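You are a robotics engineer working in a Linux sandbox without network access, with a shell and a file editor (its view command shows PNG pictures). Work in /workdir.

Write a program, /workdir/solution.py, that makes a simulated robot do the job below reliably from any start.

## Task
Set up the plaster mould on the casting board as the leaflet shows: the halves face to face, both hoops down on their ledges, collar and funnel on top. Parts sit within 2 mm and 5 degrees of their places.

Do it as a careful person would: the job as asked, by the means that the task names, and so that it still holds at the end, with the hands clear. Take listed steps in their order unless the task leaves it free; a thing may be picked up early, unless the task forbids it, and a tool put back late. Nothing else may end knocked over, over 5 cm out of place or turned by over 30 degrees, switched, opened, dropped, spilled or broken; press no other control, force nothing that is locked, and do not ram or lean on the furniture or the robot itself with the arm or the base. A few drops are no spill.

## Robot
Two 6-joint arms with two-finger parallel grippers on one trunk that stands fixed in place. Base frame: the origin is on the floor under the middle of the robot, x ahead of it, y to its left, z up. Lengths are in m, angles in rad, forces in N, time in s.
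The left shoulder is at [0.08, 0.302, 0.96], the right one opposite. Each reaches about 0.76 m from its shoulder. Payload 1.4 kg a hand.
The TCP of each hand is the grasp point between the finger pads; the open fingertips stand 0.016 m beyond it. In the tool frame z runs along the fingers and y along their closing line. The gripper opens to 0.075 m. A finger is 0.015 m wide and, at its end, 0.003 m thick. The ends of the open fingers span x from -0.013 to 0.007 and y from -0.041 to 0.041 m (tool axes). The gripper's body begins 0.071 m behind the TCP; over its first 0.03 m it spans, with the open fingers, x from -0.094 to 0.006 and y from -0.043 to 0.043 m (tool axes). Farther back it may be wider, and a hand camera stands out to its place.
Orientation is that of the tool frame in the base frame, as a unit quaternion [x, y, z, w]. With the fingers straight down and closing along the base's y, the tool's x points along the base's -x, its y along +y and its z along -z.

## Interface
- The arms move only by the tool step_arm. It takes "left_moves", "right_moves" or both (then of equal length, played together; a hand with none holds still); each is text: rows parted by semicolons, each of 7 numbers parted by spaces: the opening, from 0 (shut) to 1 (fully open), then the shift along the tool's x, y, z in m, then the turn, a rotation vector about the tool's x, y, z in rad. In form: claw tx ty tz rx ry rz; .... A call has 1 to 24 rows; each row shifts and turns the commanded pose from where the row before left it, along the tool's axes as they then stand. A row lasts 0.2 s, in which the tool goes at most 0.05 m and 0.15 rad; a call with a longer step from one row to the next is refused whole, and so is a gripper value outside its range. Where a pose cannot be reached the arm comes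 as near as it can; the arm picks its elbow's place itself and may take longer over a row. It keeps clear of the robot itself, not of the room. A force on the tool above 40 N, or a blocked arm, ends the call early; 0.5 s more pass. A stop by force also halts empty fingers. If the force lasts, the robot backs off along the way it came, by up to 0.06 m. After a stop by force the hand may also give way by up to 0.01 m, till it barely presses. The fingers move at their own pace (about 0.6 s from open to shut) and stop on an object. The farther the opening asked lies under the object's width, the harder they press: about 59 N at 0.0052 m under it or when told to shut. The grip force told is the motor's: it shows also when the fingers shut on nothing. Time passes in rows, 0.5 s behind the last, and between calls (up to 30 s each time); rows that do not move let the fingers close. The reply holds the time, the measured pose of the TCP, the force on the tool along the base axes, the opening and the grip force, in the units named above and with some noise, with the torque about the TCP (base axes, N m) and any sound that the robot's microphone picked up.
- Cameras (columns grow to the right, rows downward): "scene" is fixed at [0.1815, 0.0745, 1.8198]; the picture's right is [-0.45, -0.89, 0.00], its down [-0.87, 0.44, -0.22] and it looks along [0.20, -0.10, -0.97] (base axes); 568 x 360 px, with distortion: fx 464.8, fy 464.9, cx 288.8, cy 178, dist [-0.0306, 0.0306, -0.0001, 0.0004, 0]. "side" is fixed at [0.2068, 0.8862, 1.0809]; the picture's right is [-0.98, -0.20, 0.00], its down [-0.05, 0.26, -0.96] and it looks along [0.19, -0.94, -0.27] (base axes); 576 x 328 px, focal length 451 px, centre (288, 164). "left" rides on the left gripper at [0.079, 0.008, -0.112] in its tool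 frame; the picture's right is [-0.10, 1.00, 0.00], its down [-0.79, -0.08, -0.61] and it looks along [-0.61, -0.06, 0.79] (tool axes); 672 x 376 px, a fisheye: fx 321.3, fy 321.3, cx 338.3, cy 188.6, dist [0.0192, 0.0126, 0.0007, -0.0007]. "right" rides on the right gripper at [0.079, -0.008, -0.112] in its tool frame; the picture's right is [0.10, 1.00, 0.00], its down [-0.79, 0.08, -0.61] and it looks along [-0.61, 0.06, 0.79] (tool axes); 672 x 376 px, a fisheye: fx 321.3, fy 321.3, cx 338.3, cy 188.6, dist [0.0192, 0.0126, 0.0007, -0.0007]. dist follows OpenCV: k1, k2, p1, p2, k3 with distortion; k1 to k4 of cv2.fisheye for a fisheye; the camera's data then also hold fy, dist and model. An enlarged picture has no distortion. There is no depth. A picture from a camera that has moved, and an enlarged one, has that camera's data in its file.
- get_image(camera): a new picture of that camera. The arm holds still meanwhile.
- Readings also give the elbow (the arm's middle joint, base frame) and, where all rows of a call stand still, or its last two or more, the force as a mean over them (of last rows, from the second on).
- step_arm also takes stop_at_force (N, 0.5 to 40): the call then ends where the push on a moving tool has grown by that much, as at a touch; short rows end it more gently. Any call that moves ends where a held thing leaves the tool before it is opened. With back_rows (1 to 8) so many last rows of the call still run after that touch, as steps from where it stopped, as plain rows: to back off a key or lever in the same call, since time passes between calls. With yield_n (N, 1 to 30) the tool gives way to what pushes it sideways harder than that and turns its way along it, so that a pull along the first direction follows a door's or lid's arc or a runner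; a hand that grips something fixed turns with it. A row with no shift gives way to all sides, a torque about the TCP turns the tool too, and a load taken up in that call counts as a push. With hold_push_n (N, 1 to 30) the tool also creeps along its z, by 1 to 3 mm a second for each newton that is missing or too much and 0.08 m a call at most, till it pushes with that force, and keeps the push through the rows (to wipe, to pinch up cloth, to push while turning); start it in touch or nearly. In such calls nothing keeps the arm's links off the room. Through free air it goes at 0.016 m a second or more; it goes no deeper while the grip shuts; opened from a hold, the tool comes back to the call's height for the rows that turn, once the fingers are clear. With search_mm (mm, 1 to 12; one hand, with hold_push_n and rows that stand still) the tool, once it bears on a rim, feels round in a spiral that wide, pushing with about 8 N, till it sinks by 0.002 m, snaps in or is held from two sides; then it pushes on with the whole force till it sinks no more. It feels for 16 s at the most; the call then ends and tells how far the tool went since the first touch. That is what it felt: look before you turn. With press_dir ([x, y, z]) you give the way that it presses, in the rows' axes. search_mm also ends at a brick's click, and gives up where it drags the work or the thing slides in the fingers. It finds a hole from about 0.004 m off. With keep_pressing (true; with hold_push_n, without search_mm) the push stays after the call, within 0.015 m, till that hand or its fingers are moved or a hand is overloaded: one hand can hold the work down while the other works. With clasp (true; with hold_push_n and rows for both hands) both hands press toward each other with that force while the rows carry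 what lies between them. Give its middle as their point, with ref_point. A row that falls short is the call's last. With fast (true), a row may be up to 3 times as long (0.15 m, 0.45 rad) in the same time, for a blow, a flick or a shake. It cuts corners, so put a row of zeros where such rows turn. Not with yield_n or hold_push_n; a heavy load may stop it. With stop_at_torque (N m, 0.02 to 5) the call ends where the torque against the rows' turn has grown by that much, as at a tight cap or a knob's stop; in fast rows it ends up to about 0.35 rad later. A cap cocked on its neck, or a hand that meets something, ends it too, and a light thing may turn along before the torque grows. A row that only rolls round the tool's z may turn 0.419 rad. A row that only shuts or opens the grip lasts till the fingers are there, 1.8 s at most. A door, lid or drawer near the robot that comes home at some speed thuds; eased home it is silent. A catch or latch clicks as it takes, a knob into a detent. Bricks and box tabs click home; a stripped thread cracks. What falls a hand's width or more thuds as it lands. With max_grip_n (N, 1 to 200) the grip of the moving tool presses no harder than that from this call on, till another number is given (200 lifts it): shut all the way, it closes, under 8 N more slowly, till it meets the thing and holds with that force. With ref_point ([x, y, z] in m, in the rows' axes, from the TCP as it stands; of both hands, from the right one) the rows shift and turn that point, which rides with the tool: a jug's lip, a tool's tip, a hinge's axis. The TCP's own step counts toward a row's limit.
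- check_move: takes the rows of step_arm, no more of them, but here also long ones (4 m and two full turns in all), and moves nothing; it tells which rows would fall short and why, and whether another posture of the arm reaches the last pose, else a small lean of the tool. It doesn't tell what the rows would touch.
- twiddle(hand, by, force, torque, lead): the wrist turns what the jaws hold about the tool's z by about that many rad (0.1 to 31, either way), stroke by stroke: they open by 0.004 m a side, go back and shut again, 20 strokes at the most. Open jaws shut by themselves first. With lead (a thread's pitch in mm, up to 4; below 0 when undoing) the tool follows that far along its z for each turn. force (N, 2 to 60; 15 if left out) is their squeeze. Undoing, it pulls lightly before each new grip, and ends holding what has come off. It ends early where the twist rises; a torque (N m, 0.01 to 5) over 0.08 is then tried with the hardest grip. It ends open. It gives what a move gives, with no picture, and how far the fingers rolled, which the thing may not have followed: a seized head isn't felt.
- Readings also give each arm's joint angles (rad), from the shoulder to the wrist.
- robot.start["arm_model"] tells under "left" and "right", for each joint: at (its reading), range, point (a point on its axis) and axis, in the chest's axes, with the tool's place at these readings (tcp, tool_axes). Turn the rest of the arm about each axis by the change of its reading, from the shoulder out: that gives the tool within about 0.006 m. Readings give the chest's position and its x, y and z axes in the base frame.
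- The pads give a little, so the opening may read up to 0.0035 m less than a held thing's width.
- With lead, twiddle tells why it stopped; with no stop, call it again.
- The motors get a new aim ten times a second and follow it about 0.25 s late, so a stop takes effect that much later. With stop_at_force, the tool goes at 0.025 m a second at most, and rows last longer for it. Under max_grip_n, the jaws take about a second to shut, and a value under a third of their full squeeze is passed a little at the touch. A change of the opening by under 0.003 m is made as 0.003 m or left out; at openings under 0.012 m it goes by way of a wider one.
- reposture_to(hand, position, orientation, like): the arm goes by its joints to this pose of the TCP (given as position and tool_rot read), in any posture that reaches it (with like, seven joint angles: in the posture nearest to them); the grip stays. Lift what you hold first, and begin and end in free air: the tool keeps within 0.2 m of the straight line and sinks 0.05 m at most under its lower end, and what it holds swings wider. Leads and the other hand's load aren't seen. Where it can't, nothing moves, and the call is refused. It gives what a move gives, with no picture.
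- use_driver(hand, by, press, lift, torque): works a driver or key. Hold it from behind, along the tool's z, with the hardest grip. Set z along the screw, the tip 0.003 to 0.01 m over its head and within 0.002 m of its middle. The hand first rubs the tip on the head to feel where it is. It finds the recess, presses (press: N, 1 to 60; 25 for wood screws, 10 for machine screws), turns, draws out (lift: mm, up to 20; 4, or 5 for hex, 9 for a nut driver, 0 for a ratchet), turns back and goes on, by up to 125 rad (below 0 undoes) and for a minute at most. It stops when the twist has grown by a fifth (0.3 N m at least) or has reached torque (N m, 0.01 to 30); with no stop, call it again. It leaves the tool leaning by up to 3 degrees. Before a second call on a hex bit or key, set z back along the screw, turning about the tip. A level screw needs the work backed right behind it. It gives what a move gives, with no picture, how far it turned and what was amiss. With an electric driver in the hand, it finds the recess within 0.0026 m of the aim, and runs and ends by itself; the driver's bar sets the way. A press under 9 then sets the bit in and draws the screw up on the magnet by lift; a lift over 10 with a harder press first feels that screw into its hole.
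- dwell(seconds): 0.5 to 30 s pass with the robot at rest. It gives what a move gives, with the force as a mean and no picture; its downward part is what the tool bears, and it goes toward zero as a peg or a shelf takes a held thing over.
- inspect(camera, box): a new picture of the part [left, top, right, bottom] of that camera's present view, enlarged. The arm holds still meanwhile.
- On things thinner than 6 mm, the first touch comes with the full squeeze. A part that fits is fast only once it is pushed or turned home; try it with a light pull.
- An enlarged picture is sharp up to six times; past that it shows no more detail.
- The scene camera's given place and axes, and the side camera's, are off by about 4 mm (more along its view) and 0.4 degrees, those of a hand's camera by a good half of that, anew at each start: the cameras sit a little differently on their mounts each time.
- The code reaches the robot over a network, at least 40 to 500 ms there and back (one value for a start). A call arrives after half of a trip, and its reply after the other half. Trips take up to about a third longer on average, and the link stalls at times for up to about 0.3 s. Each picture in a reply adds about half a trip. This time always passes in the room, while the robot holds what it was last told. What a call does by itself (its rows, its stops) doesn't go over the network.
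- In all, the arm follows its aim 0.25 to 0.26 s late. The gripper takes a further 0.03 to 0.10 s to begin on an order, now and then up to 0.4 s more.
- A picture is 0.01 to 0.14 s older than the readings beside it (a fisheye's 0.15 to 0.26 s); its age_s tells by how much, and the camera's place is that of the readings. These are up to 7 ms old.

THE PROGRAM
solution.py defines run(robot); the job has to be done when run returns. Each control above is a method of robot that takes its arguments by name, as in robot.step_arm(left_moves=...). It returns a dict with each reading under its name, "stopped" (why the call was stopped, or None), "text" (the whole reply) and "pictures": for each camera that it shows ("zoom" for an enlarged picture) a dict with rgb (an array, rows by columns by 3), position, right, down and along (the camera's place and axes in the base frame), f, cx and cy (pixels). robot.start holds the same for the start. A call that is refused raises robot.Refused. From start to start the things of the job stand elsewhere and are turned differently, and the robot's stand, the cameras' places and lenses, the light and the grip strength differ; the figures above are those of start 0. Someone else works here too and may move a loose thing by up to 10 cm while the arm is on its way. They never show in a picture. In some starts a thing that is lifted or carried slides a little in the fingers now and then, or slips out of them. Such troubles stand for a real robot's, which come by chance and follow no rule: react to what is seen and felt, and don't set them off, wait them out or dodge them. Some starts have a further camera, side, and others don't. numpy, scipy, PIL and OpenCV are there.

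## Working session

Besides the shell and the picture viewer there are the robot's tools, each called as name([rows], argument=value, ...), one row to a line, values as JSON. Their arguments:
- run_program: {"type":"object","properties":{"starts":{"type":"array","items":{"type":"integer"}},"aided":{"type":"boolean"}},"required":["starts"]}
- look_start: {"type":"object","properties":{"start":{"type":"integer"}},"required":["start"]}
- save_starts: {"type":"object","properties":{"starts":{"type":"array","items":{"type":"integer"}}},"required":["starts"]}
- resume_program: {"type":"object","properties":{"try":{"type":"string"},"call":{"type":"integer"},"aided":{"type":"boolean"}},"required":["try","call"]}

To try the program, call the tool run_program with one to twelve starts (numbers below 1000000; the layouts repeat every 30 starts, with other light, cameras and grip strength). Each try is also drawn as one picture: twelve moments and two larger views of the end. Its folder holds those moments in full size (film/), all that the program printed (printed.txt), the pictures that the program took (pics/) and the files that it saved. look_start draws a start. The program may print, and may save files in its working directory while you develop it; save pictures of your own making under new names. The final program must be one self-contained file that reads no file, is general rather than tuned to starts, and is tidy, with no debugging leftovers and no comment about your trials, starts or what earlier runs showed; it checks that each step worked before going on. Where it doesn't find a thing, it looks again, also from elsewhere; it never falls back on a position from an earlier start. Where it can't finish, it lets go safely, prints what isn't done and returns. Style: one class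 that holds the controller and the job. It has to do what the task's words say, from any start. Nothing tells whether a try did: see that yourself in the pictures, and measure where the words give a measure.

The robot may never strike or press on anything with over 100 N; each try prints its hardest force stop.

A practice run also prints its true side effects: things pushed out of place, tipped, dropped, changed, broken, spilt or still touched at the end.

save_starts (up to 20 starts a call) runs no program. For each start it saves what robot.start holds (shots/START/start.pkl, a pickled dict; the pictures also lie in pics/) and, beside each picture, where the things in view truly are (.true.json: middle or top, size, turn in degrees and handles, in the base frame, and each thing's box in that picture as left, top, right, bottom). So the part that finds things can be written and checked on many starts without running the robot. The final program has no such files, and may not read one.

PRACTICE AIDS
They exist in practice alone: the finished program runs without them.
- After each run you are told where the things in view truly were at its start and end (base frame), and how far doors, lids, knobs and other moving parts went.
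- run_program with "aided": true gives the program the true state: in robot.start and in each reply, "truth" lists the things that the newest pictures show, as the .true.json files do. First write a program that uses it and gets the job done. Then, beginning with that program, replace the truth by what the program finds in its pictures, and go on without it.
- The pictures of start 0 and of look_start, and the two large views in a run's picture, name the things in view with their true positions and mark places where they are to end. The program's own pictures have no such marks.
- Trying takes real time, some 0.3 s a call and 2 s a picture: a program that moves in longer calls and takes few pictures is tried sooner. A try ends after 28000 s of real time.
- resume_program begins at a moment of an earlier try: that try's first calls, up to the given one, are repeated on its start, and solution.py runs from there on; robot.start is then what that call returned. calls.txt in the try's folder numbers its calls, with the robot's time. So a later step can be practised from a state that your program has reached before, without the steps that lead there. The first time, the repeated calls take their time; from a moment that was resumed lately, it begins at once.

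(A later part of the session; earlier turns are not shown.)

```bash
cd /workdir; cat src/d_shapes.py src/e_arm.py
```

```text
# ---------------------------------------------------------------- the kit (mm; origins at the middle of the underside)

def board_shape():
    solids = [box("board", -75, 75, -60, 60, 2.8, 20, 0.9)]
    for sx in (1, -1):
        for sy in (1, -1):
            for (x0, x1), (y0, y1) in (((49.3, 58), (12.5, 39)), ((30.5, 58), (30.3, 39))):
                solids.append(box("cleat", *sorted((sx * x0, sx * x1)), *sorted((sy * y0, sy * y1)), 19, 26, 0.35))
    return shape(solids)


def key(x, y, z):
    return solid("plaster", circle(x, y, 5, z), circle(x, y, 4.6, z + 2), circle(x, y, 2.6, z + 6))


def half_shape():
    """The parting face looks along -x; the other three sides step in at two ledges."""
    def level(inset, z):
        return ring(-24, 24 - inset, inset - 29, 29 - inset, z)
    form = shape([solid("plaster", level(0, 0.4), level(0, 17.7)),
                  solid("plaster", level(3.1, 17.7), level(3.1, 50.4), level(4.7, 52)),
                  solid("plaster", level(6.1, 52), level(6.1, 78.4), level(7.7, 80)), key(4, 0, 80)])
    whole = (form.points[:, 0] > -23.9 * MM) | (np.abs(form.points[:, 1]) > 13 * MM)
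    form.points, form.tangents = form.points[whole], form.tangents[whole]
    return form


def hoop_shape(paint, x, y, wall=2.85, top=13.8):
    form = shape([box(paint, -x, x, y - wall, y, 0.1, top), box(paint, -x, x, -y, wall - y, 0.1, top),
                  box(paint, x - wall, x, -y, y, 0.1, top), box(paint, -x, wall - x, -y, y, 0.1, top)])
    sharp = (np.abs(form.points[:, 0]) < (x - 1.5) * MM) | (np.abs(form.points[:, 1]) < (y - 1.5) * MM)
    form.points, form.tangents = form.points[sharp], form.tangents[sharp]
    return form


def funnel_shape():
    return shape([solid("yellow", circle(0, 0, 12.9, 14, 32), circle(0, 0, 25.7, 35.6, 32), circle(0, 0, 25.7, 48, 32)),
                  solid("yellow", circle(0, 0, 7, 0, 16), circle(0, 0, 8, 2.2, 16), circle(0, 0, 8, 14, 16))])


def easel_shape():
    x, y = EASEL_WIDTH / 2, EASEL_DEPTH
    return shape([solid("paper", ring(-x, x, 0, y + 5, 0), ring(-x, x, y, y + 5, EASEL_HEIGHT), edged=False)])


def trunk_shape():
    shoulders = [solid("unknown", circle(60, y, 55, 860), circle(60, y, 55, 1020), edged=False) for y in (-300, 300)]
    return shape([box("unknown", -80, 166, -438, 438, 800, 866, edged=False)] + shoulders)


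SHAPES = {
    "board": board_shape(),
    "foot": shape([box("plaster", -48, 48, -29, 29, 1.7, 20)] + [key(x, y, 20) for x in (-32, 32) for y in (-14, 14)]),
    "half": half_shape(),
    "blue": hoop_shape("blue", 48.5, 29.55),
    "red": hoop_shape("red", 45.5, 26.5),
    "collar": shape([box("plaster", -42, 42, -23, 23, 0.7, 20)]),
    "funnel": funnel_shape(),
    "holder": shape([solid("table", circle(0, 0, 42, 0), circle(0, 0, 42, 21), edged=False)]),
    "easel": easel_shape(),
    "trunk": trunk_shape(),
    "hand": shape([box("unknown", -140, 115, -85, 85, -290, 20, edged=False)])}


# ---------------------------------------------------------------- the arms

SIDES = {"left": 1.0, "right": -1.0}
UPPER_ARM, FOREARM, WRIST, TCP = 0.264, (0.245, 0.0, 0.06), 0.074, (-0.044, 0.0, -0.1663)
JOINT_AXES = (2, 1, 1, 1, 0, 2)
# The joints' range is LIMITS @ joints <= BOUNDS; the last row lets the wrist bend less when the arm is stretched.
LIMITS = np.r_[-np.eye(6), np.eye(6), [[0, 0, -0.33, 1, 0, 0]]]
BOUNDS = np.array([2.583, 1.536, -0.48, 1.536, -0.035, 2.059, 3.019, 2.059, 3.054, 1.536, 3.107, 2.059, 1.22])
PARKED = np.array([-0.9, 0.0, 1.45, 1.45, 1.57, 0.0])
AHEAD = np.array([0.0, 0.1, 1.75, 1.25, 1.57, 0.0])
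LINK_WEIGHTS = ((1, 14.4, (0, 0, 0.132)), (2, 9.6, (0.12, 0, 0.05)),
                (3, 4.6, (0.01, 0, -0.055)), (5, 9.8, (-0.01, 0, -0.05)))
FRICTION = np.array([3.3, 4.0, 1.5, 7.0, 5.0, 5.3]) * 1e-3
FRICTION_PER_TORQUE = np.array([0, 1.1, 1.5, 0, 0, 0]) * 1e-3
SCATTER = np.array([1.0, 3.5, 5.0, 3.5, 2.5, 2.0]) * 1e-3
DROOP = np.array([0, 8, 8, 0, 0, 0]) * 1e-3
READING_SPREAD = np.array([0.12 * MM] * 3 + [0.6e-3] * 3)
PLAY = np.array([3.0, 0.7, 0.5, 0.5, 0.6, 0.6]) * 1e-3
FULL_OPENING = 75 * MM
HAND_GAZE = np.array([-0.61, 0, 0.79])

# What the pictures teach about an arm, six numbers each: joint offsets, sag per torque, play, a passing joint error,
# a nudge of the arm's base and one of the camera on its mount.
OFFSETS, PASSING, BASE, MOUNT = (slice(6 * i, 6 * i + 6) for i in (0, 3, 4, 5))
ARM_MEAN = np.r_[np.zeros(6), np.array([0, 1, 2, 6, 3, 0]) * 1e-3, PLAY, np.zeros(10), -0.6 * DEG, np.zeros(7)]
ARM_SPREAD = np.r_[np.array([1, 1.3, 1.3, 2.5, 2.5, 2.5]) * DEG, np.array([0, 1.5, 3, 5, 4, 0]) * 1e-3, 0.4 * PLAY,
                   np.repeat([1.5e-3, 2e-3, 2.5 * MM, 0.4 * DEG, 2.5 * MM, 0.25 * DEG], 3)]


def joint_signs(hand):
    return np.array([-SIDES[hand], 1, 1, 1, SIDES[hand], SIDES[hand]])


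def shoulder(hand):
    return np.array([0.06, 0.3 * SIDES[hand], 0.96])


def links(hand, joints):
    """The frames of an arm's six links and of its tool, for one set of joint angles or an array of them."""
    angles = (np.asarray(joints) - np.array([0, 0, 1, 1, 1, 0]) * np.pi / 2) * joint_signs(hand)
    places = (shoulder(hand), (0.02, 0, 0), (0, 0, UPPER_ARM), FOREARM, (0, 0, -WRIST), (0, 0, 0))
    frames = [np.eye(4)]
    for i, (place, axis) in enumerate(zip(places, JOINT_AXES)):
        frames.append(frames[-1] @ pose(place, turn(axis, angles[..., i])))
    return frames[1:] + [frames[-1] @ pose(TCP, DOWNWARD)]


def forward(hand, joints):
    return links(hand, joints)[-1]


def backward(hand, tool):
    """The joint angles for tool poses; where one is out of reach the elbow comes out straight."""
    x, z = -tool[..., :3, 0], tool[..., :3, 2]
    wrist = tool[..., :3, 3] - TCP[0] * x + TCP[2] * z - shoulder(hand)
    swing = np.arctan2(wrist[..., 1], wrist[..., 0])
    x, z, wrist = (np.einsum("...ji,...j->i...", turn(2, swing), v) for v in (x, z, wrist))
    aside, pitch = np.arcsin(np.clip(z[1], -1, 1)), np.arctan2(-z[0], -z[2])
    out, up = wrist[0] - 0.02 + WRIST * np.sin(pitch), wrist[2] + WRIST * np.cos(pitch)
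    forearm = size(FOREARM)
    bend = np.arccos(np.clip((out ** 2 + up ** 2 - UPPER_ARM ** 2 - forearm ** 2) / (2 * UPPER_ARM * forearm), -1, 1))
    lift = np.arctan2(out, up) - np.arctan2(forearm * np.sin(bend), UPPER_ARM + forearm * np.cos(bend))
    elbow = bend + np.arctan2(FOREARM[2], FOREARM[0])
    ahead, above = np.cos(pitch) * x[0] - np.sin(pitch) * x[2], np.sin(pitch) * x[0] + np.cos(pitch) * x[2]
    roll = np.arctan2(np.cos(aside) * x[1] + np.sin(aside) * above, ahead)
    angles = np.stack([swing, lift, elbow, pitch + np.pi - lift - elbow, aside, roll], -1)
    return angles * joint_signs(hand) + np.array([0, 0, 0, 0, np.pi / 2, 0])


def jacobian(hand, joints):
    """The nudge of the tool for each joint's turn, and the torque of gravity on each joint."""
    frames = links(hand, joints)
    axes = np.array([f[:3, axis] for f, axis in zip(frames, JOINT_AXES)]) * joint_signs(hand)[:, None]
    origins = np.array([f[:3, 3] for f in frames[:6]])
    torques = np.zeros(6)
    for link, weight, centre in LINK_WEIGHTS:
        arms = carry(frames[link], np.array([centre])) - origins
        torques[:link + 1] -= weight * np.cross(axes, arms)[:link + 1, 2]
    return np.r_[np.cross(axes, frames[6][:3, 3] - origins).T, axes.T], torques


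def arm_prior(hand):
    """The covariance of an arm's model: joint offsets turn the tool, but ahead of the shoulder they hardly shift it."""
    spread = np.diag(ARM_SPREAD)
    spread[BASE, OFFSETS][:3] = -jacobian(hand, AHEAD)[0][:3] * ARM_SPREAD[OFFSETS]
    return spread @ spread.T


def displaced(hand, joints, by):
    """Joint angles that shift the tool by about that much, giving up its orientation first where the reach ends."""
    goal, weights = shifted(forward(hand, joints), by), np.array([1, 1, 1, 0.08, 0.08, 0.08])
    bounds = np.maximum(BOUNDS - 0.06, LIMITS @ joints)
    for _ in range(10):
        room = bounds - LIMITS @ joints
        rates = np.r_[jacobian(hand, joints)[0] * weights[:, None], 3 * LIMITS[room < 0]]
        miss = np.r_[gap(forward(hand, joints), goal) * weights, 3 * room[room < 0]]
        step = np.linalg.solve(rates.T @ rates + 3e-4 * np.eye(6), rates.T @ miss)
        joints = joints + step / max(size(step) / 0.4, 1)
    return joints


def lever(offset):
    """How a nudge of a body shows at a point that lies this far from its origin."""
    out = np.eye(6)
    out[:3, 3:] = np.cross(offset, np.eye(3))
    return out


def in_parent(frame):
    """Turns nudges along a frame's axes into nudges along its parent's."""
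    return np.kron(np.eye(2), frame[:3, :3])


# ---------------------------------------------------------------- the hand (mm, tool frame)

# Sections of a finger from its tip back: z, the span along x, thickness.
FINGER = ((15.3, -6.3, 5.2, 3), (5, -12.8, 6.2, 4.8), (-10, -23.3, 6.2, 7.3),
          (-42, -46.8, 6.2, 19.5), (-62, -94, 6.2, 25))


def hand_shape(width, traced):
    """The hand as its camera sees it: either with edges to be traced, or a little larger, as a mask."""
    paint, grow = ("finger", 0) if traced else ("unknown", 1)
    solids, half = [box("unknown", -96, 10, -70, 70, -105, -61, edged=False)], width / MM / 2
    for side in (1, -1):
        rings = [ring(x0 - grow, x1 + grow, *sorted(side * (half + y) for y in (-grow / 2, thick + grow)), z + grow)
                 for z, x0, x1, thick in FINGER]
        solids += [solid(paint, *rings[i:i + 2], edged=traced and i < 3) for i in range(4)]
    form = shape(solids)
    front = form.points[:, 2] > -38 * MM
    form.points, form.tangents = form.points[front], form.tangents[front]
    return form


def hand_spheres():
    """Spheres that cover the shut hand, and the side to which each moves as it opens."""
    depths, *profile = np.array(((16, -7.5, 7.5, 3),) + FINGER[1:])[::-1].T
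    spheres = []
    for z in (16, 11, 6, 1, -5, -12, -20, -30, -42, -52, -62):
        x0, x1, thick = (np.interp(z, depths, values) for values in profile)
        for x in np.linspace(x0, max(x1, 7.5), int((x1 - x0) / (5 if z > -10 else 11)) + 2):
            spheres += [(x, side * y, z, 0, side) for side in (1, -1) for y in (0, thick)]
    for z in np.r_[-62:-42:3, -42:-20:7]:
        x0, _, thick = (np.interp(z, depths, values) for values in profile)
        spheres += [(x0, side * y, z, 3, side) for side in (1, -1) for y in np.linspace(3, thick, 4)]
    spheres += [(x, y, -80, 11, 0) for x in np.linspace(-86, -2, 7) for y in np.linspace(-42, 42, 7)]
    spheres += [(-44, 0, -120, 32, 0), (-85, 0, -110, 20, 0), (-44, 0, -240, 50, 0), (88, 0, -124, 23, 0)]
    spheres += [(x, 0, -124, 9, 0) for x in (0, 18, 36, 54)]
    spheres += [(*point, 35, 0) for point in circle(-44, 0, 55, -170, 8)]
    spheres = np.array(spheres, float)
    return Record(centres=spheres[:, :3] * MM, radii=spheres[:, 3] * MM, sides=spheres[:, 4])


HAND = hand_spheres()


def hand_points(width):
    return HAND.centres + np.multiply.outer(width, np.outer(HAND.sides, [0, 0.5, 0]))


def clearance(points, radii, bodies, enough=40 * MM):
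    """For each set of spheres, the least gap to any of the bodies, up to a gap that is enough."""
    flat = points.reshape(-1, 3)
    radii = np.broadcast_to(radii, points.shape[:-1]).ravel()
    gaps = np.full(len(flat), float(enough))
    lows, highs = (np.ascontiguousarray(flat.T + sign * (radii + enough)) for sign in (-1, 1))
    for body in bodies:
        corners = carry(body.pose, body.shape.corners)
        near = np.flatnonzero(((lows < corners.max(0)[:, None]) & (highs > corners.min(0)[:, None])).all(0))
        local = (flat[near] - body.pose[:3, 3]) @ body.pose[:3, :3]
        faces = np.min([(part.normals @ local.T - part.offsets[:, None]).max(0) for part in body.shape.solids], axis=0)
        gaps[near] = np.minimum(gaps[near], faces - radii[near])
    return gaps.reshape(points.shape[:-1]).min(-1)
```

```bash
cd /workdir; cat src/f_kit.py src/g_motion.py
```

```text
# ---------------------------------------------------------------- how the parts are held and where they go

PAD_DEPTH = 8 * MM
LEANS = np.arange(-42, 61, 6) * DEG
LEVEL_LEANS = np.r_[-114:-50:12, 66, 72:130:9] * DEG
ROUND = np.arange(24) * 15 * DEG
SKEWS = np.array([-20, -14, -7, 7, 14, 20]) * DEG
TILTS = np.array([-9, -5, 5, 9]) * DEG
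ALONG = (-37, -29, -20, -10, 0, 10, 20, 29, 37)


def pinches(width, offsets, heights, yaws=(0, np.pi), leans=LEANS, skews=(0,), tilts=(0,), frame=np.eye(4), cost=0.0):
    """Grips across the y of a frame within a part, leaning about the closing line (lengths in mm).

    taking and holding are the tool's poses in the part's frame before and after the pads have squared it up, by the
    angle twist. A twisted grip reaches farther but is too unsure to seat a part with.
    """
    choices = np.meshgrid(offsets, heights, leans, yaws, skews, tilts)
    offset, height, lean, yaw, skew, slant = (choice.ravel() for choice in choices)
    axes = turn(2, yaw) @ turn(1, -lean) @ DOWNWARD
    pads = np.c_[offset, np.zeros(len(offset)), height] * MM
    twisted = turn(2, skew) @ turn(0, slant) @ axes
    taking, holding = (frame @ pose(pads - PAD_DEPTH * a[:, :, 2], a) for a in (twisted, axes))
    off_centre = ((offset - np.median(offsets)) / 25) ** 2 + (height - min(heights)) / 12
    return Record(taking=taking, holding=holding, twist=np.hypot(skew, slant), width=np.full(len(pads), width * MM),
                  opening=np.minimum(FULL_OPENING, (width + 22) * MM + np.abs(skew) * 0.04),
                  cost=cost + off_centre + (skew / (4 * DEG)) ** 2 + (slant / (2 * DEG)) ** 2)


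def joined(*families):
    return Record(**{name: np.concatenate([vars(family)[name] for family in families]) for name in vars(families[0])})


def some(grips, index):
    return Record(**{name: values[index] for name, values in vars(grips).items()})


def crosswise(x):
    return pose([x * MM, 0, 0], turn(2, np.pi / 2))


def block_grips(width, offsets):
    return joined(pinches(width, offsets, (11, 14, 17)), pinches(width, offsets[::2], (15,), skews=SKEWS, cost=8),
                  pinches(width, offsets[::2], (16, 19), skews=SKEWS, tilts=TILTS, cost=8))


def hoop_grips(length, width):
    """Grips across the whole hoop, and on the wall at either end."""
    ends = [pinches(2.85, (-12, 0, 12), (12, 14.5), frame=crosswise(side * (length - 2.85) / 2), cost=4)
            for side in (1, -1)]
    return joined(pinches(width, ALONG, (11, 13, 15)), *ends)


def half_grips():
    """Grips near the top of a half, and for one that lies on its side also grips round its middle."""
    return joined(pinches(45.8, (-13, -8, -3, 2, 7), (63, 66, 69)),
                  pinches(41.9, (-16, 16), (63, 66, 69), frame=crosswise(-3.05), cost=5),
                  pinches(51.8, (-8, -2, 4), (38,), leans=LEVEL_LEANS, cost=3),
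                  pinches(45.8, (-8, -2, 4), (63,), leans=LEVEL_LEANS, cost=3),
                  pinches(44.9, (-19, 19), (45,), leans=LEVEL_LEANS, frame=crosswise(-1.55), cost=5),
                  pinches(41.9, (-14, 14), (63,), leans=LEVEL_LEANS, frame=crosswise(-3.05), cost=5))


def funnel_grips():
    """Grips across the rim; dearer where the hand's camera would look into the mouth and not see the stem."""
    grips = joined(pinches(51.8, (0,), (42,), ROUND), pinches(51.8, (0,), (42,), ROUND, LEVEL_LEANS, cost=3))
    grips.cost += 6 * np.exp(-(np.arccos(-grips.holding[:, 2, :3] @ HAND_GAZE) / (30 * DEG)) ** 2)
    return grips


def clear_of_itself(form, grips):
    """Those grips for which the hand comes down round the part and shuts on it with the pads alone."""
    part, rooms = [Record(shape=form, pose=np.eye(4))], []
    for first in range(0, len(grips.cost), 200):
        batch = some(grips, slice(first, first + 200))
        sweep = pose(np.outer((0, 0.01, 0.025), UP)) @ batch.taking[:, None]
        opened = clearance(carry(sweep, hand_points(batch.opening)[:, None]), HAND.radii, part, 3 * MM).min(1)
        shut = clearance(carry(batch.holding, hand_points(batch.width + 5 * MM)), HAND.radii, part, 3 * MM)
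        rooms.append(np.minimum(opened, shut))
    return some(grips, np.concatenate(rooms) > 2.4 * MM)


def toppled(form, axis, angle):
    """The pose over the table of a part that has tipped over by so many degrees."""
    axes = turn(axis, angle * DEG)
    return pose(-np.r_[(axes @ form.middle)[:2], (form.corners @ axes[2]).min()], axes)


def kind_of_part(name, paint, period, weight=0.0, entry=0, rise=0, seat=(0, 0, 0), grips=None, rest=0, falls=()):
    """period: the turn after which it looks the same; weight in N; seat: its place on what bears it; entry: the height
    over its seat at which it engages; rise: the height from which it is lowered; rest: its height over the table (mm);
    falls: the axes and angles by which it may tip over."""
    return name, Record(paint=paint, period=period, weight=weight, entry=entry * MM, rise=rise * MM, rest=rest * MM,
                        seat=np.array(seat) * MM, grips=grips and clear_of_itself(SHAPES[name], grips),
                        rests=[pose(rest * MM * UP)] + [toppled(SHAPES[name], *fall) for fall in falls])


KIT = dict([
    kind_of_part("board", "board", np.pi),
    kind_of_part("foot", "plaster", np.pi, 1.8, 6, 32, (0, 0, 20.7), block_grips(58, ALONG)),
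    kind_of_part("half", "plaster", 2 * np.pi, 2.4, 6, 40, (24, 0, 20), half_grips(),
                 falls=((1, -90), (1, 95), (0, -95), (0, 95))),
    kind_of_part("blue", "blue", np.pi, 0.2, 34, 78, (0, 0, 17.8), hoop_grips(97, 59)),
    kind_of_part("red", "red", np.pi, 0.2, 28, 46, (0, 0, 52), hoop_grips(91, 53)),
    kind_of_part("collar", "plaster", np.pi, 1.2, 6, 30, (0, 0, 80), block_grips(46, ALONG[1:-1])),
    kind_of_part("funnel", "yellow", 15 * DEG, 0.2, 14, 32, (0, 0, 6), funnel_grips(), rest=7, falls=((1, 62),))])
STEPS = ("foot", "half", "half", "blue", "red", "collar", "funnel")
AFTER_HALVES = ("blue", "red", "collar")
SEARCH_ORDER = ((("board",), 0.55), (("yellow",), 0.42), (("blue",), 0.55), (("red",), 0.55),
                (("plaster", "unknown"), 0.6))
SEEN = 0.45
WORK_MIDDLE = np.array([0.43, 0.07])
HAND_VIEW = (150, 0, 526, 376)
LOOKOUTS = [np.r_[swing, AHEAD[1:]] for swing in (0.0, 0.55, 1.1)]
RELAY_COST = 10.0
MOST_MOVES, MOST_SETBACKS = 80, 24
SQUEEZE = 35.0
HOVER, VIEWING = 55 * MM, 125 * MM
ASKEW = pose(axes=np.r_[[np.eye(3)], turn(0, [-0.15, 0.15]), turn(1, [-0.15, 0.15])])
SCENE_SPREAD = np.array([7 * MM, 7 * MM, 3 * MM, 0, 0, 0.5 * DEG])
PICTURE_NOISE = np.array([0.15 * MM] * 3 + [0.12 * DEG] * 3)
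MISS_WEIGHTS = np.array([1, 1, 0.4, 0.04, 0.04, 0.045])
JOINT_SETS = np.array(list(product((0, 1), repeat=6)))
TABLE_LEVEL = Record(shape=shape([box("table", 100, 1500, -1500, 1500, -100, 0, edged=False)]), pose=pose(TABLE * UP))
TRUNK = Record(shape=SHAPES["trunk"], pose=np.eye(4))
ROUTE_CHOICES = sorted(product((0, 0.07, 0.1, 0.13, 0.16, 0.2, 0.24, 0.3), (0, 0.1, 0.22)), key=sum)


def among(thing, things):
    return any(thing is other for other in things)


def yaws_of(kind, rest, step):
    """The turns about the vertical in which a part that rests in this way looks different."""
    return np.arange(0, (2 * np.pi if tilt(rest) else KIT[kind].period) - DEG, step)


def on_table(across, angle):
    return np.array([across, across, 0, 0, 0, angle])


def in_air(across, angle):
    return np.repeat([across, angle], 3)


def in_pads(along, angle):
    return np.array([along, 0, along, 0, angle, 0])


def way_in(height, beside):
    """Where a part is, in its seat's frame, at a height over it: beside another part, it curves in above the keys."""
    return np.array([max(height - 6 * MM, 0) ** 2 / 0.06 * beside, 0, height])


def between_pads(in_hand, holding):
    """A part's pose in the hand once the pads have centred it and turned its sides flat against them."""
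    pads = carry(holding, PAD_DEPTH * UP[None])[0]
    squared = nudged(in_hand @ pose(pads), np.r_[np.zeros(3), np.cross(in_hand[:3, :3] @ holding[:3, 1], [0, 1, 0])])
    return shifted(squared, [0, -squared[1, 3], 0]) @ pose(-pads)


class MouldJob:
    """Controller and job. One Kalman filter holds both arms' errors and every part's pose, in the scene camera's
    idea of the base frame. A step that fails raises RuntimeError; the job then draws back, looks and plans anew."""

    def __init__(self, robot):
        self.robot = robot
        self.reply = robot.start
        self.things = [Record(kind=kind, shape=SHAPES[kind], slot=slice(6 * i, 6 * i + 6), pose=None, rest=np.eye(4),
                              arm=None, mounted=False, placed=False, relayed=False, alarms=0, failures=[],
                              count=0, support=0.0)
                       for i, kind in enumerate(("board", "holder") + STEPS)]
        self.board, self.holder = self.things[:2]
        self.table, self.easel, self.clutter, self.surveyed, self.fallen = None, None, [], False, set()
        self.arms = []
        for i, hand in enumerate(SIDES):
            first, read = 6 * len(self.things) + len(ARM_MEAN) * i, self.reading(hand)
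            self.arms.append(Record(hand=hand, slot=slice(first, first + len(ARM_MEAN)), model=ARM_MEAN.copy(),
                                    mount=None, read=read, aim=read, slack=np.zeros(6), drag=np.ones(6), parked=False,
                                    width=self.reply[hand + "_grip_width"], opening=FULL_OPENING,
                                    thing=None, target=None, grip=None))
        self.covariance = block_diag(np.zeros((6 * len(self.things),) * 2), *(arm_prior(hand) for hand in SIDES))
        shared = np.zeros((len(self.covariance), 6))
        for arm in self.arms:
            shared[arm.slot][BASE] = lever(shoulder(arm.hand) - [*WORK_MIDDLE, TABLE]) * SCENE_SPREAD
        self.covariance += shared @ shared.T

    # ------------------------------------------------------------ where the arms are

    def reading(self, hand):
        """The joint angles as read, sharpened by the reading of the tool's pose."""
        joints = np.delete(self.reply[hand + "_joint angles"], 2)
        tool = pose(self.reply[hand + "_position"], Rotation.from_quat(self.reply[hand + "_tool_rot"]).as_matrix())
        rates = jacobian(hand, joints)[0] / READING_SPREAD[:, None]
        miss = gap(forward(hand, joints), tool) / READING_SPREAD
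        return joints + np.linalg.solve(rates.T @ rates + np.eye(6) / 0.6e-3 ** 2, rates.T @ miss)

    def error_terms(self, arm, read, slack):
        """The matrix that turns an arm's first 24 model numbers into true minus read joint angles."""
        return np.hstack([np.eye(6), np.diag(jacobian(arm.hand, read)[1]), -np.diag(slack), np.eye(6)])

    def error(self, arm, read, slack):
        return self.error_terms(arm, read, slack) @ arm.model[:BASE.start]

    def joints(self, arm):
        return arm.read + self.error(arm, arm.read, arm.slack)

    def base(self, arm):
        return nudged(pose(shoulder(arm.hand)), arm.model[BASE]) @ pose(-shoulder(arm.hand))

    def tool(self, arm, joints=None):
        return self.base(arm) @ forward(arm.hand, self.joints(arm) if joints is None else joints)

    def joints_for(self, arm, tool):
        return backward(arm.hand, inverse(self.base(arm)) @ tool)

    def margin(self, arm, joints):
        """How far true joint angles keep from the ends of their range."""
        read = joints - self.error(arm, arm.read, np.zeros(6))
        return (BOUNDS - np.maximum(read @ LIMITS.T, joints @ LIMITS.T)).min(-1)

    def tool_rates(self, arm):
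        """The tool's nudge for a change of the filter's state."""
        rates = np.zeros((6, len(self.covariance)))
        own = rates[:, arm.slot]
        own[:, :BASE.start] = jacobian(arm.hand, self.joints(arm))[0] @ self.error_terms(arm, arm.read, arm.slack)
        own[:, BASE] = lever(self.tool(arm)[:3, 3] - shoulder(arm.hand))
        return rates

    def doubt(self, arm):
        """The standard deviation of the tool's place relative to the board."""
        rates = self.tool_rates(arm)[:3]
        rates[:, self.board.slot] = -np.eye(6)[:3]
        return float(np.sqrt(np.trace(rates @ self.covariance @ rates.T)))

    # ------------------------------------------------------------ moving

    def take_readings(self, reply):
        self.reply = reply
        for arm in self.arms:
            if arm.hand + "_position" not in reply:
                continue
            read = self.reading(arm.hand)
            moved, arm.read, arm.width = read - arm.read, read, reply[arm.hand + "_grip_width"]
            arm.slack = np.clip(arm.slack + moved / np.maximum(PLAY, 1.5e-3), -1, 1)
            kept, passing = np.exp(-size(moved) / 0.8), np.arange(arm.slot.start, arm.slot.stop)[PASSING]
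            arm.model[PASSING] *= kept
            self.covariance[passing] *= kept
            self.covariance[:, passing] *= kept
            self.covariance[passing, passing] += (1 - kept ** 2) * ARM_SPREAD[PASSING] ** 2
            if arm.thing:
                arm.thing.pose = self.tool(arm) @ arm.thing.in_hand

    def holds(self, arm):
        """Whether the opening fits the grip."""
        width = arm.grip.width
        return max(width - 4.5 * MM, 0.3 * width) < arm.width < width + 2.5 * MM + 0.025 * arm.grip.twist

    def play(self, arm, aims):
        """Sends commanded joint angles as rows, in as many calls as it takes."""
        rows, last = [], arm.aim
        for aim in aims:
            step = gap(forward(arm.hand, last), forward(arm.hand, aim))
            count = int(max(size(step[:3]) / 0.045, size(step[3:]) / 0.135)) + 1
            rows += list(np.linspace(last, aim, count + 1)[1:])
            last = aim
        for batch in np.array_split(rows, (len(rows) + 23) // 24):
            frames = forward(arm.hand, np.r_[[arm.aim], batch])
            steps = [(arm.opening / FULL_OPENING, *gap(np.eye(4), step)) for step in inverse(frames[:-1]) @ frames[1:]]
            text = "; ".join(" ".join(f"{value:.7f}" for value in step) for step in steps)
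            self.take_readings(self.robot.step_arm(**{arm.hand + "_moves": text}, max_grip_n=SQUEEZE))
            arm.aim, arm.parked = batch[-1], False
            if self.reply["stopped"] or np.abs(arm.aim - arm.read).max() > 0.15:
                arm.aim = arm.read
                raise RuntimeError(f"the {arm.hand} arm stopped short: {self.reply['stopped']}")
            if arm.thing and not self.holds(arm):
                raise RuntimeError(f"the {arm.thing.kind} slipped")

    def drive(self, arm, path, free=True):
        """Follows true joint angles, one set a row, leading each joint by its friction and play in the way it turns.

        After a move through free air, what the joints still lack corrects the idea of the commanded pose.
        """
        goal, way, slack, aims = self.joints(arm), np.zeros(6), arm.slack, []
        start, weight = goal, KIT[arm.thing.kind].weight if arm.thing else 0.0
        for joints in path:
            moving = np.abs(joints - goal) > 0.5e-3
            way, goal = np.where(moving, np.sign(joints - goal), way), np.where(moving, joints, goal)
            slack = np.where(way != 0, way, slack)
            rates, torques = jacobian(arm.hand, goal)
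            friction = FRICTION + FRICTION_PER_TORQUE * np.abs(torques)
            read = goal - self.error(arm, goal - arm.model[OFFSETS], slack)
            aims.append(read + friction * arm.drag * way + DROOP * weight * rates[2])
        self.play(arm, aims + aims[-1:] * (1 + (len(aims) > 5)))
        turned_back = (way * (goal - start) < 0) | (np.ptp(np.r_[[start], path], axis=0) > 0.03)
        arm.slack = np.where(turned_back, slack, arm.slack)
        if free:
            lack, gain = np.clip(read - arm.read, -0.04, 0.04), 0.1 / (1 + (2 * SCATTER / friction) ** 2)
            dragged = (lack + np.sign(lack) * friction) * (np.abs(lack) > SCATTER)
            arm.aim = arm.aim - 0.4 * np.where(way != 0, lack, dragged)
            arm.drag = np.clip(arm.drag + gain * np.clip(lack * way / friction, -1, 1), 0.5, 1.8)

    def glide(self, arm, goal, pace=8 * MM, free=True):
        """Takes the tool along a straight line, at so much a row."""
        start = self.tool(arm)
        step = gap(start, goal)
        count = int(max(size(step[:3]), 0.15 * size(step[3:])) / pace) + 1
        path = self.joints_for(arm, np.array([nudged(start, step * (row + 1) / count) for row in range(count)]))
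        if self.margin(arm, path[-1]) < min(0.0, self.margin(arm, self.joints(arm))):
            raise RuntimeError(f"the {arm.hand} arm can't reach that far")
        self.drive(arm, path, free)

    def rise(self, arm, by, pace=8 * MM):
        """Takes the tool straight up, letting it lean where the reach ends."""
        path, count = [self.joints(arm)], int(by / pace) + 1
        for _ in range(count):
            path.append(displaced(arm.hand, path[-1], by / count * UP))
        self.drive(arm, path[1:])

    def offset(self, arm, goal):
        """The nudge that would take the held part, or else the tool, to where it belongs with the tool at a goal."""
        point = arm.thing.in_hand if arm.thing else np.eye(4)
        return gap(self.tool(arm) @ point, goal @ point)

    def miss(self, arm, goal):
        return size(self.offset(arm, goal) * MISS_WEIGHTS)

    def inch(self, arm, goal, free=True):
        """A short move toward a pose with those joints that gain more than they scatter; False if there are none."""
        joints, point = self.joints(arm), arm.thing.pose[:3, 3] if arm.thing else self.tool(arm)[:3, 3]
        rates = MISS_WEIGHTS[:, None] * lever(point - self.tool(arm)[:3, 3]) @ jacobian(arm.hand, joints)[0]
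        wanted, used = self.offset(arm, goal) * MISS_WEIGHTS, rates * JOINT_SETS[:, None]
        moves = (inverse(np.swapaxes(used, 1, 2) @ used + 2e-5 * np.eye(6)) @ (wanted @ used)[..., None])[..., 0]
        left = ((moves @ rates.T - wanted) ** 2).sum(1) + 0.5 * ((used * SCATTER) ** 2).sum((1, 2))
        move = moves[left.argmin()]
        if not move.any() or self.margin(arm, joints + move) < min(0.0, self.margin(arm, joints)):
            return False
        count = int(size(self.offset(arm, goal)[:3]) / (3 * MM)) + 1
        self.drive(arm, np.linspace(joints, joints + move, count + 1)[1:], free)
        return True

    def settle(self, arm, goal, within, tries=3, free=True):
        """Corrects the joints until the tool rests at a pose."""
        for _ in range(tries):
            if self.miss(arm, goal) < within:
                break
            if self.miss(arm, goal) > 3.5 * MM:
                self.glide(arm, goal, free=free)
            elif not self.inch(arm, goal, free):
                break

    def come_to_rest(self, arm):
        for _ in range(4):
            before = self.tool(arm)
            self.take_readings(self.robot.dwell(seconds=0.5))
            if size(gap(before, self.tool(arm))[:3]) < 0.6 * MM:
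                break

    def work_jaws(self, arm, opening):
        arm.opening = opening
        self.play(arm, [arm.aim] * (6 if opening == 0 else 3))

    def spheres(self, arm):
        """Centres (tool frame) and radii that cover the hand and what it holds."""
        if not arm.thing:
            return hand_points(max(arm.opening, arm.width)), HAND.radii
        load = carry(arm.thing.in_hand, np.r_[arm.thing.shape.points[::5], arm.thing.shape.corners[::3]])
        return np.r_[hand_points(arm.width), load], np.r_[HAND.radii, np.zeros(len(load))]

    def surroundings(self, besides=None):
        """All that stands on the table."""
        return self.clutter + self.scenery()[1:] + [thing for thing in self.standing() if thing is not besides]

    def other(self, arm):
        return self.arms[arm is self.arms[0]]

    def obstacles(self, arm):
        """All that this arm's hand must keep off, the table apart."""
        return self.surroundings() + [TRUNK, Record(shape=SHAPES["hand"], pose=self.tool(self.other(arm)))]

    def standing(self):
        return [thing for thing in self.things if thing.pose is not None and not thing.arm]

    def route(self, arm, goal, floor=0.0):
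        """The lowest way through the air, not under a floor, to some joint angles that keeps clear of everything."""
        start, (centres, radii) = self.joints(arm), self.spheres(arm)
        bodies, wanted = self.obstacles(arm) + [TABLE_LEVEL], min(14 * MM + 1.5 * self.doubt(arm), 50 * MM)
        best, best_lack = None, np.inf
        for level, back in ROUTE_CHOICES:
            def raised(joints, inward=0.0):
                place = forward(arm.hand, joints)[:3, 3]
                toward = (shoulder(arm.hand) - place) * [1, 1, 0]
                up = max(TABLE + max(level, floor) - place[2], 0)
                share = min(inward, size(toward) - 0.22) / size(toward)
                return displaced(arm.hand, joints, up * UP + share * toward) if up or inward else joints
            ends = raised(start), raised(goal)
            corners = [start, ends[0], raised((ends[0] + ends[1]) / 2, back), ends[1], goal]
            path = [start]
            for a, b in zip(corners, corners[1:]):
                step = gap(forward(arm.hand, a), forward(arm.hand, b))
                count = np.ceil(max(size(step[:3]) / 0.012, np.abs(b - a).max() / 0.04, size(step[3:]) / 0.055))
                path += list(np.linspace(a, b, int(count) + 1)[1:])
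            tools = self.tool(arm, np.array(path))
            gaps = clearance(carry(tools, centres), radii, bodies)
            away = [np.linalg.norm(tools[:, :3, 3] - tools[end, :3, 3], axis=1) for end in (0, -1)]
            allowed = np.minimum(wanted, np.minimum(gaps[0] + 0.15 * away[0], gaps[-1] + 0.15 * away[1]) - 2 * MM)
            lack = (allowed - gaps).max()
            if lack < best_lack and gaps.min() > min(gaps[0], gaps[-1], 5 * MM) - 2 * MM:
                best, best_lack = np.array(path), lack
            if best_lack <= 0:
                break
        if best is None:
            raise RuntimeError(f"no free way for the {arm.hand} arm")
        return best

    def travel(self, arm, goal):
        """Goes to some joint angles; high over the table while it isn't known where everything stands."""
        floor = 0.0 if self.surveyed and not self.lost() else 0.2
        self.drive(arm, self.route(arm, goal, floor)[::-2][::-1])

    def park(self, arm):
        if not arm.parked:
            self.travel(arm, PARKED)
            arm.parked = True
```

```bash
cd /workdir; cat src/h_sight.py
```

```text
    # ------------------------------------------------------------ the filter

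    def put(self, thing, frame, spread):
        """Gives a part a pose and a fresh uncertainty, cut loose from the rest of the filter."""
        thing.pose = frame
        if thing.arm:
            thing.in_hand = inverse(self.tool(thing.arm)) @ frame
        self.covariance[thing.slot] = self.covariance[:, thing.slot] = 0
        self.covariance[thing.slot, thing.slot] = np.diag(spread ** 2)

    def loosen(self, things, spread):
        """Allows for these parts having moved as one."""
        motion = np.zeros((len(self.covariance), 6))
        for thing in things:
            arm = thing.in_hand[:3, 3] - PAD_DEPTH * UP if thing.arm else thing.pose[:3, 3] - things[0].pose[:3, 3]
            motion[thing.slot] = lever(arm) * spread
        self.covariance += motion @ motion.T

    def absorb(self, result):
        gain = self.covariance @ result.rates.T
        step = gain @ result.pull
        self.covariance -= gain @ result.firmness @ gain.T
        self.covariance = (self.covariance + self.covariance.T) / 2
        for arm in self.arms:
            arm.model += step[arm.slot]
        for thing in self.things:
            if thing.arm:
                thing.in_hand = nudged(thing.in_hand, step[thing.slot])
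                thing.pose = self.tool(thing.arm) @ thing.in_hand
            elif thing.pose is not None:
                thing.pose = nudged(thing.pose, step[thing.slot])

    def stack(self):
        return [self.board] + [thing for thing in self.things if thing.mounted]

    def lost(self):
        return [thing for thing in self.things if thing.pose is None and not thing.mounted and thing is not self.holder]

    def lose(self, thing):
        """Gives up a part's pose; what is mounted on the board keeps its place on it."""
        for rider in self.stack()[1:] if thing is self.board and thing.pose is not None else []:
            rider.on_board, rider.pose = inverse(thing.pose) @ rider.pose, None
        thing.pose, thing.mounted, thing.placed = None, False, False

    # ------------------------------------------------------------ measuring with the hands' cameras

    def picture(self, camera, region):
        return make_view(self.robot.inspect(camera=camera, box=[int(edge) for edge in region])["pictures"]["zoom"])

    def eye(self, arm):
        return self.tool(arm) @ nudged(arm.mount, arm.model[MOUNT])

    def scenery(self):
        return [self.table] + [self.easel] * bool(self.easel)

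    def match(self, view, arm, subjects):
        """Fits some parts, or else the fingers, in a hand camera's picture; the filter gives the prior."""
        tool, tool_rates = self.tool(arm), self.tool_rates(arm)
        view.pose = self.eye(arm)
        eye_rates = lever(view.pose[:3, 3] - tool[:3, 3]) @ tool_rates
        eye_rates[:, arm.slot][:, MOUNT] = in_parent(tool)
        bodies = [Record(shape=hand_shape(arm.width, not subjects), pose=tool)]
        rates, free = [eye_rates, tool_rates], [0]
        for thing in subjects + [t for t in self.things if t.pose is not None and not among(t, subjects)]:
            traced = len(bodies) <= len(subjects)
            if traced or thing.arm is arm:
                free.append(len(bodies))
                rates.append(lever(thing.pose[:3, 3] - tool[:3, 3]) @ tool_rates * (thing.arm is arm))
                rates[-1][:, thing.slot] = in_parent(tool) if thing.arm is arm else np.eye(6)
            bodies.append(Record(shape=thing.shape if traced else untraced(thing.shape), pose=thing.pose))
        rates = np.concatenate(rates)
        prior = rates @ self.covariance @ rates.T + np.diag(np.r_[np.zeros(6), np.tile(PICTURE_NOISE, len(free))] ** 2)
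        radius = min(3 * pixel_spread(view, bodies[:len(subjects) + 1], prior), 130)
        radii = (15, 9, 5, 3) if radius > 45 else (9, 5, 3)
        result = fit(view, bodies + self.scenery(), free, prior, radii, coarse=int(radius) * (radius > 9))
        result.rates = rates
        return result

    def measure(self, view, arm, subjects):
        """Feeds the filter with those of the parts that show where they should; notes on each how well it showed."""
        while subjects:
            result = self.match(view, arm, subjects)
            for thing, count, support in zip(subjects, result.counts[1:], result.supports[1:]):
                thing.count, thing.support = count, support * (count >= 15)
            shown = [thing for thing in subjects if thing.count >= 15]
            if not shown:
                return
            worst = min(shown, key=lambda thing: thing.support)
            if worst.support >= SEEN:
                return self.absorb(result)
            subjects = [thing for thing in shown if thing is not worst]

    def likeliest(self, view, arm, thing, guesses, spread):
        """That guess at a part's pose which suits the picture best, and its merit."""
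        before, covariance, merits = thing.pose, self.covariance.copy(), []
        for guess in guesses:
            self.put(thing, guess, spread)
            merits.append(self.match(view, arm, [thing]).merits[1])
        self.put(thing, before, spread)
        self.covariance = covariance
        return guesses[np.argmax(merits)], max(merits)

    def reconsider(self, view, arm, thing, guesses, spread):
        """Where a part shows poorly, takes a guess at its pose instead if that suits the picture clearly better."""
        tracked = self.match(view, arm, [thing])
        if tracked.supports[1] >= 0.75:
            return False
        guess, merit = self.likeliest(view, arm, thing, guesses, spread)
        if merit <= max(tracked.merits[1], 10) + 8 + 0.15 * tracked.counts[1]:
            return False
        self.put(thing, guess, spread)
        return True

    def measure_load(self, view, arm):
        """Measures the held part, and seeks it more widely if it may have slid in the fingers."""
        thing = arm.thing
        spread = in_pads(5 * MM, 4 * DEG) + in_air(0.7 * MM, DEG) + in_air(0.005, 0.25) * arm.grip.twist
        self.loosen([thing], in_pads(0.5 * MM, 0.4 * DEG) + in_air(0.002, 0.05) * arm.grip.twist)
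        pads = self.tool(arm) @ pose(PAD_DEPTH * UP)
        guesses = pads @ pose(axes=turn(1, np.array([0, -10, 10, -20, 20]) * DEG)) @ inverse(pads) @ thing.pose
        self.reconsider(view, arm, thing, guesses, spread)
        self.measure(view, arm, [thing])

    def measure_standing(self, view, arm):
        """Measures what stands in view; where none of it shows as expected, the arm is doubted first."""
        things = self.standing()
        for thing in things:
            self.loosen([thing], on_table(0.1 * MM, 0.08 * DEG))
        self.measure(view, arm, things)
        if sum(thing.count >= 30 for thing in things) > 1 and all(thing.support < SEEN for thing in things):
            passing = np.arange(arm.slot.start, arm.slot.stop)[PASSING]
            self.covariance[passing, passing] += (0.8 * DEG) ** 2
            self.measure(view, arm, things)

    def look(self, arm):
        """Takes a picture with a hand's camera and measures the hand, what it holds and what stands in view."""
        self.come_to_rest(arm)
        view = self.picture(arm.hand, HAND_VIEW)
        if arm.mount is None:
            arm.mount = inverse(forward(arm.hand, arm.read)) @ view.pose
        if arm.thing:
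            self.measure_load(view, arm)
        elif self.covariance.diagonal()[arm.slot][MOUNT].max() > (0.5 * MM) ** 2:
            result = self.match(view, arm, [])
            if result.supports[0] > 0.55:
                self.absorb(result)
        self.measure_standing(view, arm)
        view.pose = self.eye(arm)
        return view

    def absent(self, subject):
        """A part that should have shown in the last look but didn't. The stack moves as a whole or loses its top."""
        stack = self.stack()
        shows = any(thing.support >= SEEN for thing in stack)
        if not (shows if subject is self.board else subject.support >= SEEN):
            return subject
        firm = [thing for thing in stack if thing.kind != stack[-1].kind] if shows else stack[1:]
        suspects = (thing for thing in self.standing() if thing.count >= 60 and thing.support < 0.25)
        return next((thing for thing in suspects if thing.alarms < 2 and not among(thing, firm)), None)

    def sight(self, arm, subject):
        """Looks, and makes sure that a part, and whatever else is in view, is where it is thought to be."""
        view = self.look(arm)
        if arm.thing and arm.thing.support < SEEN and arm.thing.count >= 15:
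            arm.thing.relayed = True
            raise RuntimeError(f"the {arm.thing.kind} doesn't show in the fingers as it should")
        if subject.kind == "half" and subject.support < 0.75 and not subject.mounted and tilt(subject.pose) < 10 * DEG:
            turned = subject.pose @ pose(axes=turn(2, np.array([90, 180, 270]) * DEG))
            if self.reconsider(view, arm, subject, turned, on_table(3 * MM, 4 * DEG)):
                self.measure(view, arm, [subject])
                raise RuntimeError("the half faces another way than it seemed")
        if gone := self.absent(subject):
            gone.alarms += 1
            self.lose(gone)
            self.search(view, arm)
            raise RuntimeError(f"the {gone.kind} isn't where it was")

    # ------------------------------------------------------------ finding things

    def located(self):
        return [thing for thing in self.things if thing.pose is not None and thing is not self.holder]

    def groups_of(self, thing):
        """For each way in which a lost part may rest, the bodies that go with it, in its frame on the table."""
        riders = [Record(shape=rider.shape, pose=rider.on_board, thing=rider)
                  for rider in self.stack()[1:] if thing is self.board]
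        rests = KIT[thing.kind].rests[:None if thing.kind in self.fallen else 1]
        return [[Record(shape=thing.shape, pose=rest, thing=thing)] + riders for rest in rests]

    def leeway(self, thing):
        """How far off the level a part may lie: one that has fallen may have landed partly on something else."""
        return np.array([0, 0, 3 * MM, 4 * DEG, 4 * DEG, 0]) * (thing.kind in self.fallen)

    def fit_group(self, view, group, frame, others):
        """Fits bodies that keep their places within one frame, which lies roughly as given on the table."""
        bodies = [Record(shape=body.shape, pose=frame @ body.pose) for body in group]
        spread = on_table(6 * MM, 8 * DEG) + self.leeway(group[0].thing)
        motion = np.concatenate([np.zeros((6, 6))] + [lever(b.pose[:3, 3] - frame[:3, 3]) * spread for b in bodies])
        noise = np.r_[0, 0, 0.006 * (view.pose[2, 3] - TABLE), np.zeros(3), np.tile(PICTURE_NOISE, len(group))]
        free, prior = list(range(len(bodies))), motion @ motion.T + np.diag(noise ** 2)
        results = [fit(view, bodies + others, free, prior, (12, 7, 4, 3), coarse) for coarse in (0, 28)]
        result = max(results, key=lambda r: r.supports[0])
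        fitted = Record(**{**vars(view), "pose": result.eye})
        middle = carry(result.poses[0], group[0].shape.middle[None])[0]
        seen_at = on_level(view, [project(fitted, middle)[0]], middle[2])[0]
        found = shifted(result.poses[0], seen_at - middle) @ inverse(group[0].pose)
        return Record(frame=found if tilt(found) > 5 * DEG else levelled(found, TABLE), group=group,
                      count=result.counts[0], support=result.supports[0],
                      quality=result.supports[0] + 0.4 * result.creases[0],
                      whole=within(view, project(fitted, carry(result.poses[0], group[0].shape.corners))[0]).all())

    def adopt(self, group, frame, doubt):
        for body in group:
            self.put(body.thing, frame @ body.pose, on_table(0.4 * MM, 0.3 * DEG))
        thing = group[0].thing
        thing.rest = group[0].pose
        self.loosen([body.thing for body in group], on_table(doubt, 1.5 * DEG) + self.leeway(thing))
        self.note_holder(thing)

    def note_holder(self, thing):
        """The holder looks like the table; it shows where it is by the funnel that stands in it."""
        if thing.kind == "funnel" and not thing.mounted and tilt(thing.pose) < 20 * DEG:
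            self.holder.pose = levelled(thing.pose, TABLE)

    def search(self, view, arm=None):
        """Looks all over a picture for the parts that are lost. A hand's camera needn't show the last of them whole."""
        labels, doubt = paint_labels(view), 3 * MM + (self.doubt(arm) if arm else 0)
        in_the_way = [Record(shape=hand_shape(arm.width, False), pose=self.tool(arm))] if arm else []
        for paints, needed in SEARCH_ORDER:
            while sought := {thing.kind: thing for thing in self.lost() if KIT[thing.kind].paint == paints[0]}:
                known = self.scenery()[1:] + self.located() + in_the_way
                hidden = silhouette(view, known, 2) | ~silhouette(view, [self.table])
                mask = np.isin(labels, [PAINTS.index(paint) for paint in paints]) & ~hidden
                evidence, guesses = np.where(hidden, 0.4, mask).astype(np.float32), []
                groups = [group for thing in sought.values() for group in self.groups_of(thing)]
                for patch in blobs(cv2.morphologyEx(mask.astype(np.uint8), cv2.MORPH_CLOSE, np.ones((5, 5))), 400)[:3]:
                    for group in groups:
                        yaws = yaws_of(group[0].thing.kind, group[0].pose, 7.5 * DEG)
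                        found = likely_poses(view, evidence, patch, group, group[0].shape.solids[0].paint, yaws)
                        guesses += [(score, frame, group) for score, frame in peaks(found)]
                guesses.sort(key=lambda guess: -guess[0])
                fits = [self.fit_group(view, group, frame, known + [self.table])
                        for score, frame, group in guesses[:max(10, 3 * len(groups))] if score > 0.4]
                good = [found for found in fits if found.support > needed and found.count > 30]
                best = max(good, key=lambda found: found.quality, default=None)
                if not best or len(in_the_way) > 6:
                    break
                if best.whole or arm and len(self.lost()) == 1:
                    self.adopt(best.group, best.frame, doubt)
                else:
                    in_the_way += [Record(shape=body.shape, pose=best.frame @ body.pose) for body in best.group]

    def search_scene(self):
        """Finds everything anew through the scene camera: an overview, then close-ups."""
        whole = self.robot.start["pictures"]["scene"]
        extent = np.array(whole["rgb"].shape[1::-1])
        overview = self.picture("scene", [0, 0, *extent])
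        labels = paint_labels(overview)
        self.table, self.easel = find_table(overview, labels), find_easel(overview, labels)
        if self.table is None:
            raise RuntimeError("the table isn't in view")

        def patches(known, margin):
            found = strange_patches(overview, labels, self.table, self.scenery()[1:] + known, margin)
            found = [(np.linalg.norm(on_level(overview, p)[:, :2] - WORK_MIDDLE, axis=1).min(), p) for p in found]
            return [patch for distance, patch in sorted(found, key=lambda pair: pair[0]) if distance < 0.55]

        for thing in self.located():
            if not thing.arm and not thing.mounted:
                self.lose(thing)
        for patch in patches([], 4):
            if self.lost() and (~silhouette(overview, self.located(), 4)[patch[:, 1], patch[:, 0]]).sum() >= 45:
                corners = (np.array([patch.min(0), patch.max(0)]) - overview.centre) * whole["f"] / overview.f
                middle = corners.mean(0) + [whole["cx"], whole["cy"]]
                half = np.maximum(np.ptp(corners, axis=0) / 2 + 14, 31)
                self.search(self.picture("scene", np.clip([middle - half, middle + half], 0, extent).ravel()))
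        self.clutter = [slab("unknown", on_level(overview, patch), 0, CLUTTER_HEIGHT)
                        for patch in patches(self.standing(), 10)]

    def survey(self):
        """Finds the parts with the arms out of the way; what the scene camera misses, the hands' cameras seek."""
        for arm in self.arms:
            self.park(arm)
        self.search_scene()
        self.surveyed = True
        for arm in self.arms:
            for lookout in LOOKOUTS:
                if self.lost() and not arm.thing:
                    self.travel(arm, lookout)
                    self.search(self.look(arm), arm)
            self.park(arm)
        self.fallen |= {thing.kind for thing in self.lost() if thing is not self.board}

    def look_round(self, place):
        """Takes each free hand in turn, the nearer first, to where its camera has a place in full view."""
        lean, yaw = np.mgrid[0:41:10, 0:360:20].reshape(2, -1) * DEG
        axes = turn(2, yaw) @ turn(1, -lean) @ DOWNWARD
        tools = pose(place - VIEWING * axes[:, :, 2], axes)
        bodies = self.surroundings() + [TRUNK, TABLE_LEVEL]
        room = clearance(carry(tools, hand_points(FULL_OPENING)), HAND.radii, bodies)
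        for arm in sorted(self.arms, key=lambda arm: size(self.tool(arm)[:3, 3] - place)):
            costs = np.where(room > 20 * MM + 2 * self.doubt(arm), self.reach_costs(arm, tools, 0 * UP), np.inf)
            if not arm.thing and np.isfinite(costs.min()):
                self.park(self.other(arm))
                self.travel(arm, self.joints_for(arm, tools[costs.argmin()]))
                yield arm

    def shows_on_mould(self, arm, thing, seat, released):
        """Seeks a part at its seat or where it was let go, then caught askew above its seat."""
        self.put(thing, seat, in_air(MM, DEG))
        view = self.look(arm)
        caught = np.concatenate([shifted(seat, share * KIT[thing.kind].entry * UP) @ ASKEW for share in (0.5, 1.2)])
        for guesses, spread, needed in (([seat, released], in_air(1.2 * MM, 1.2 * DEG), SEEN),
                                        (caught, in_air(4 * MM, 5 * DEG), 0.7)):
            self.put(thing, self.likeliest(view, arm, thing, guesses, spread)[0], spread)
            self.measure(view, arm, [thing])
            if thing.count < 40 or thing.support >= needed and thing.pose[2, 3] > seat[2, 3] - 4 * MM:
                return thing.count >= 40
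        return False
```

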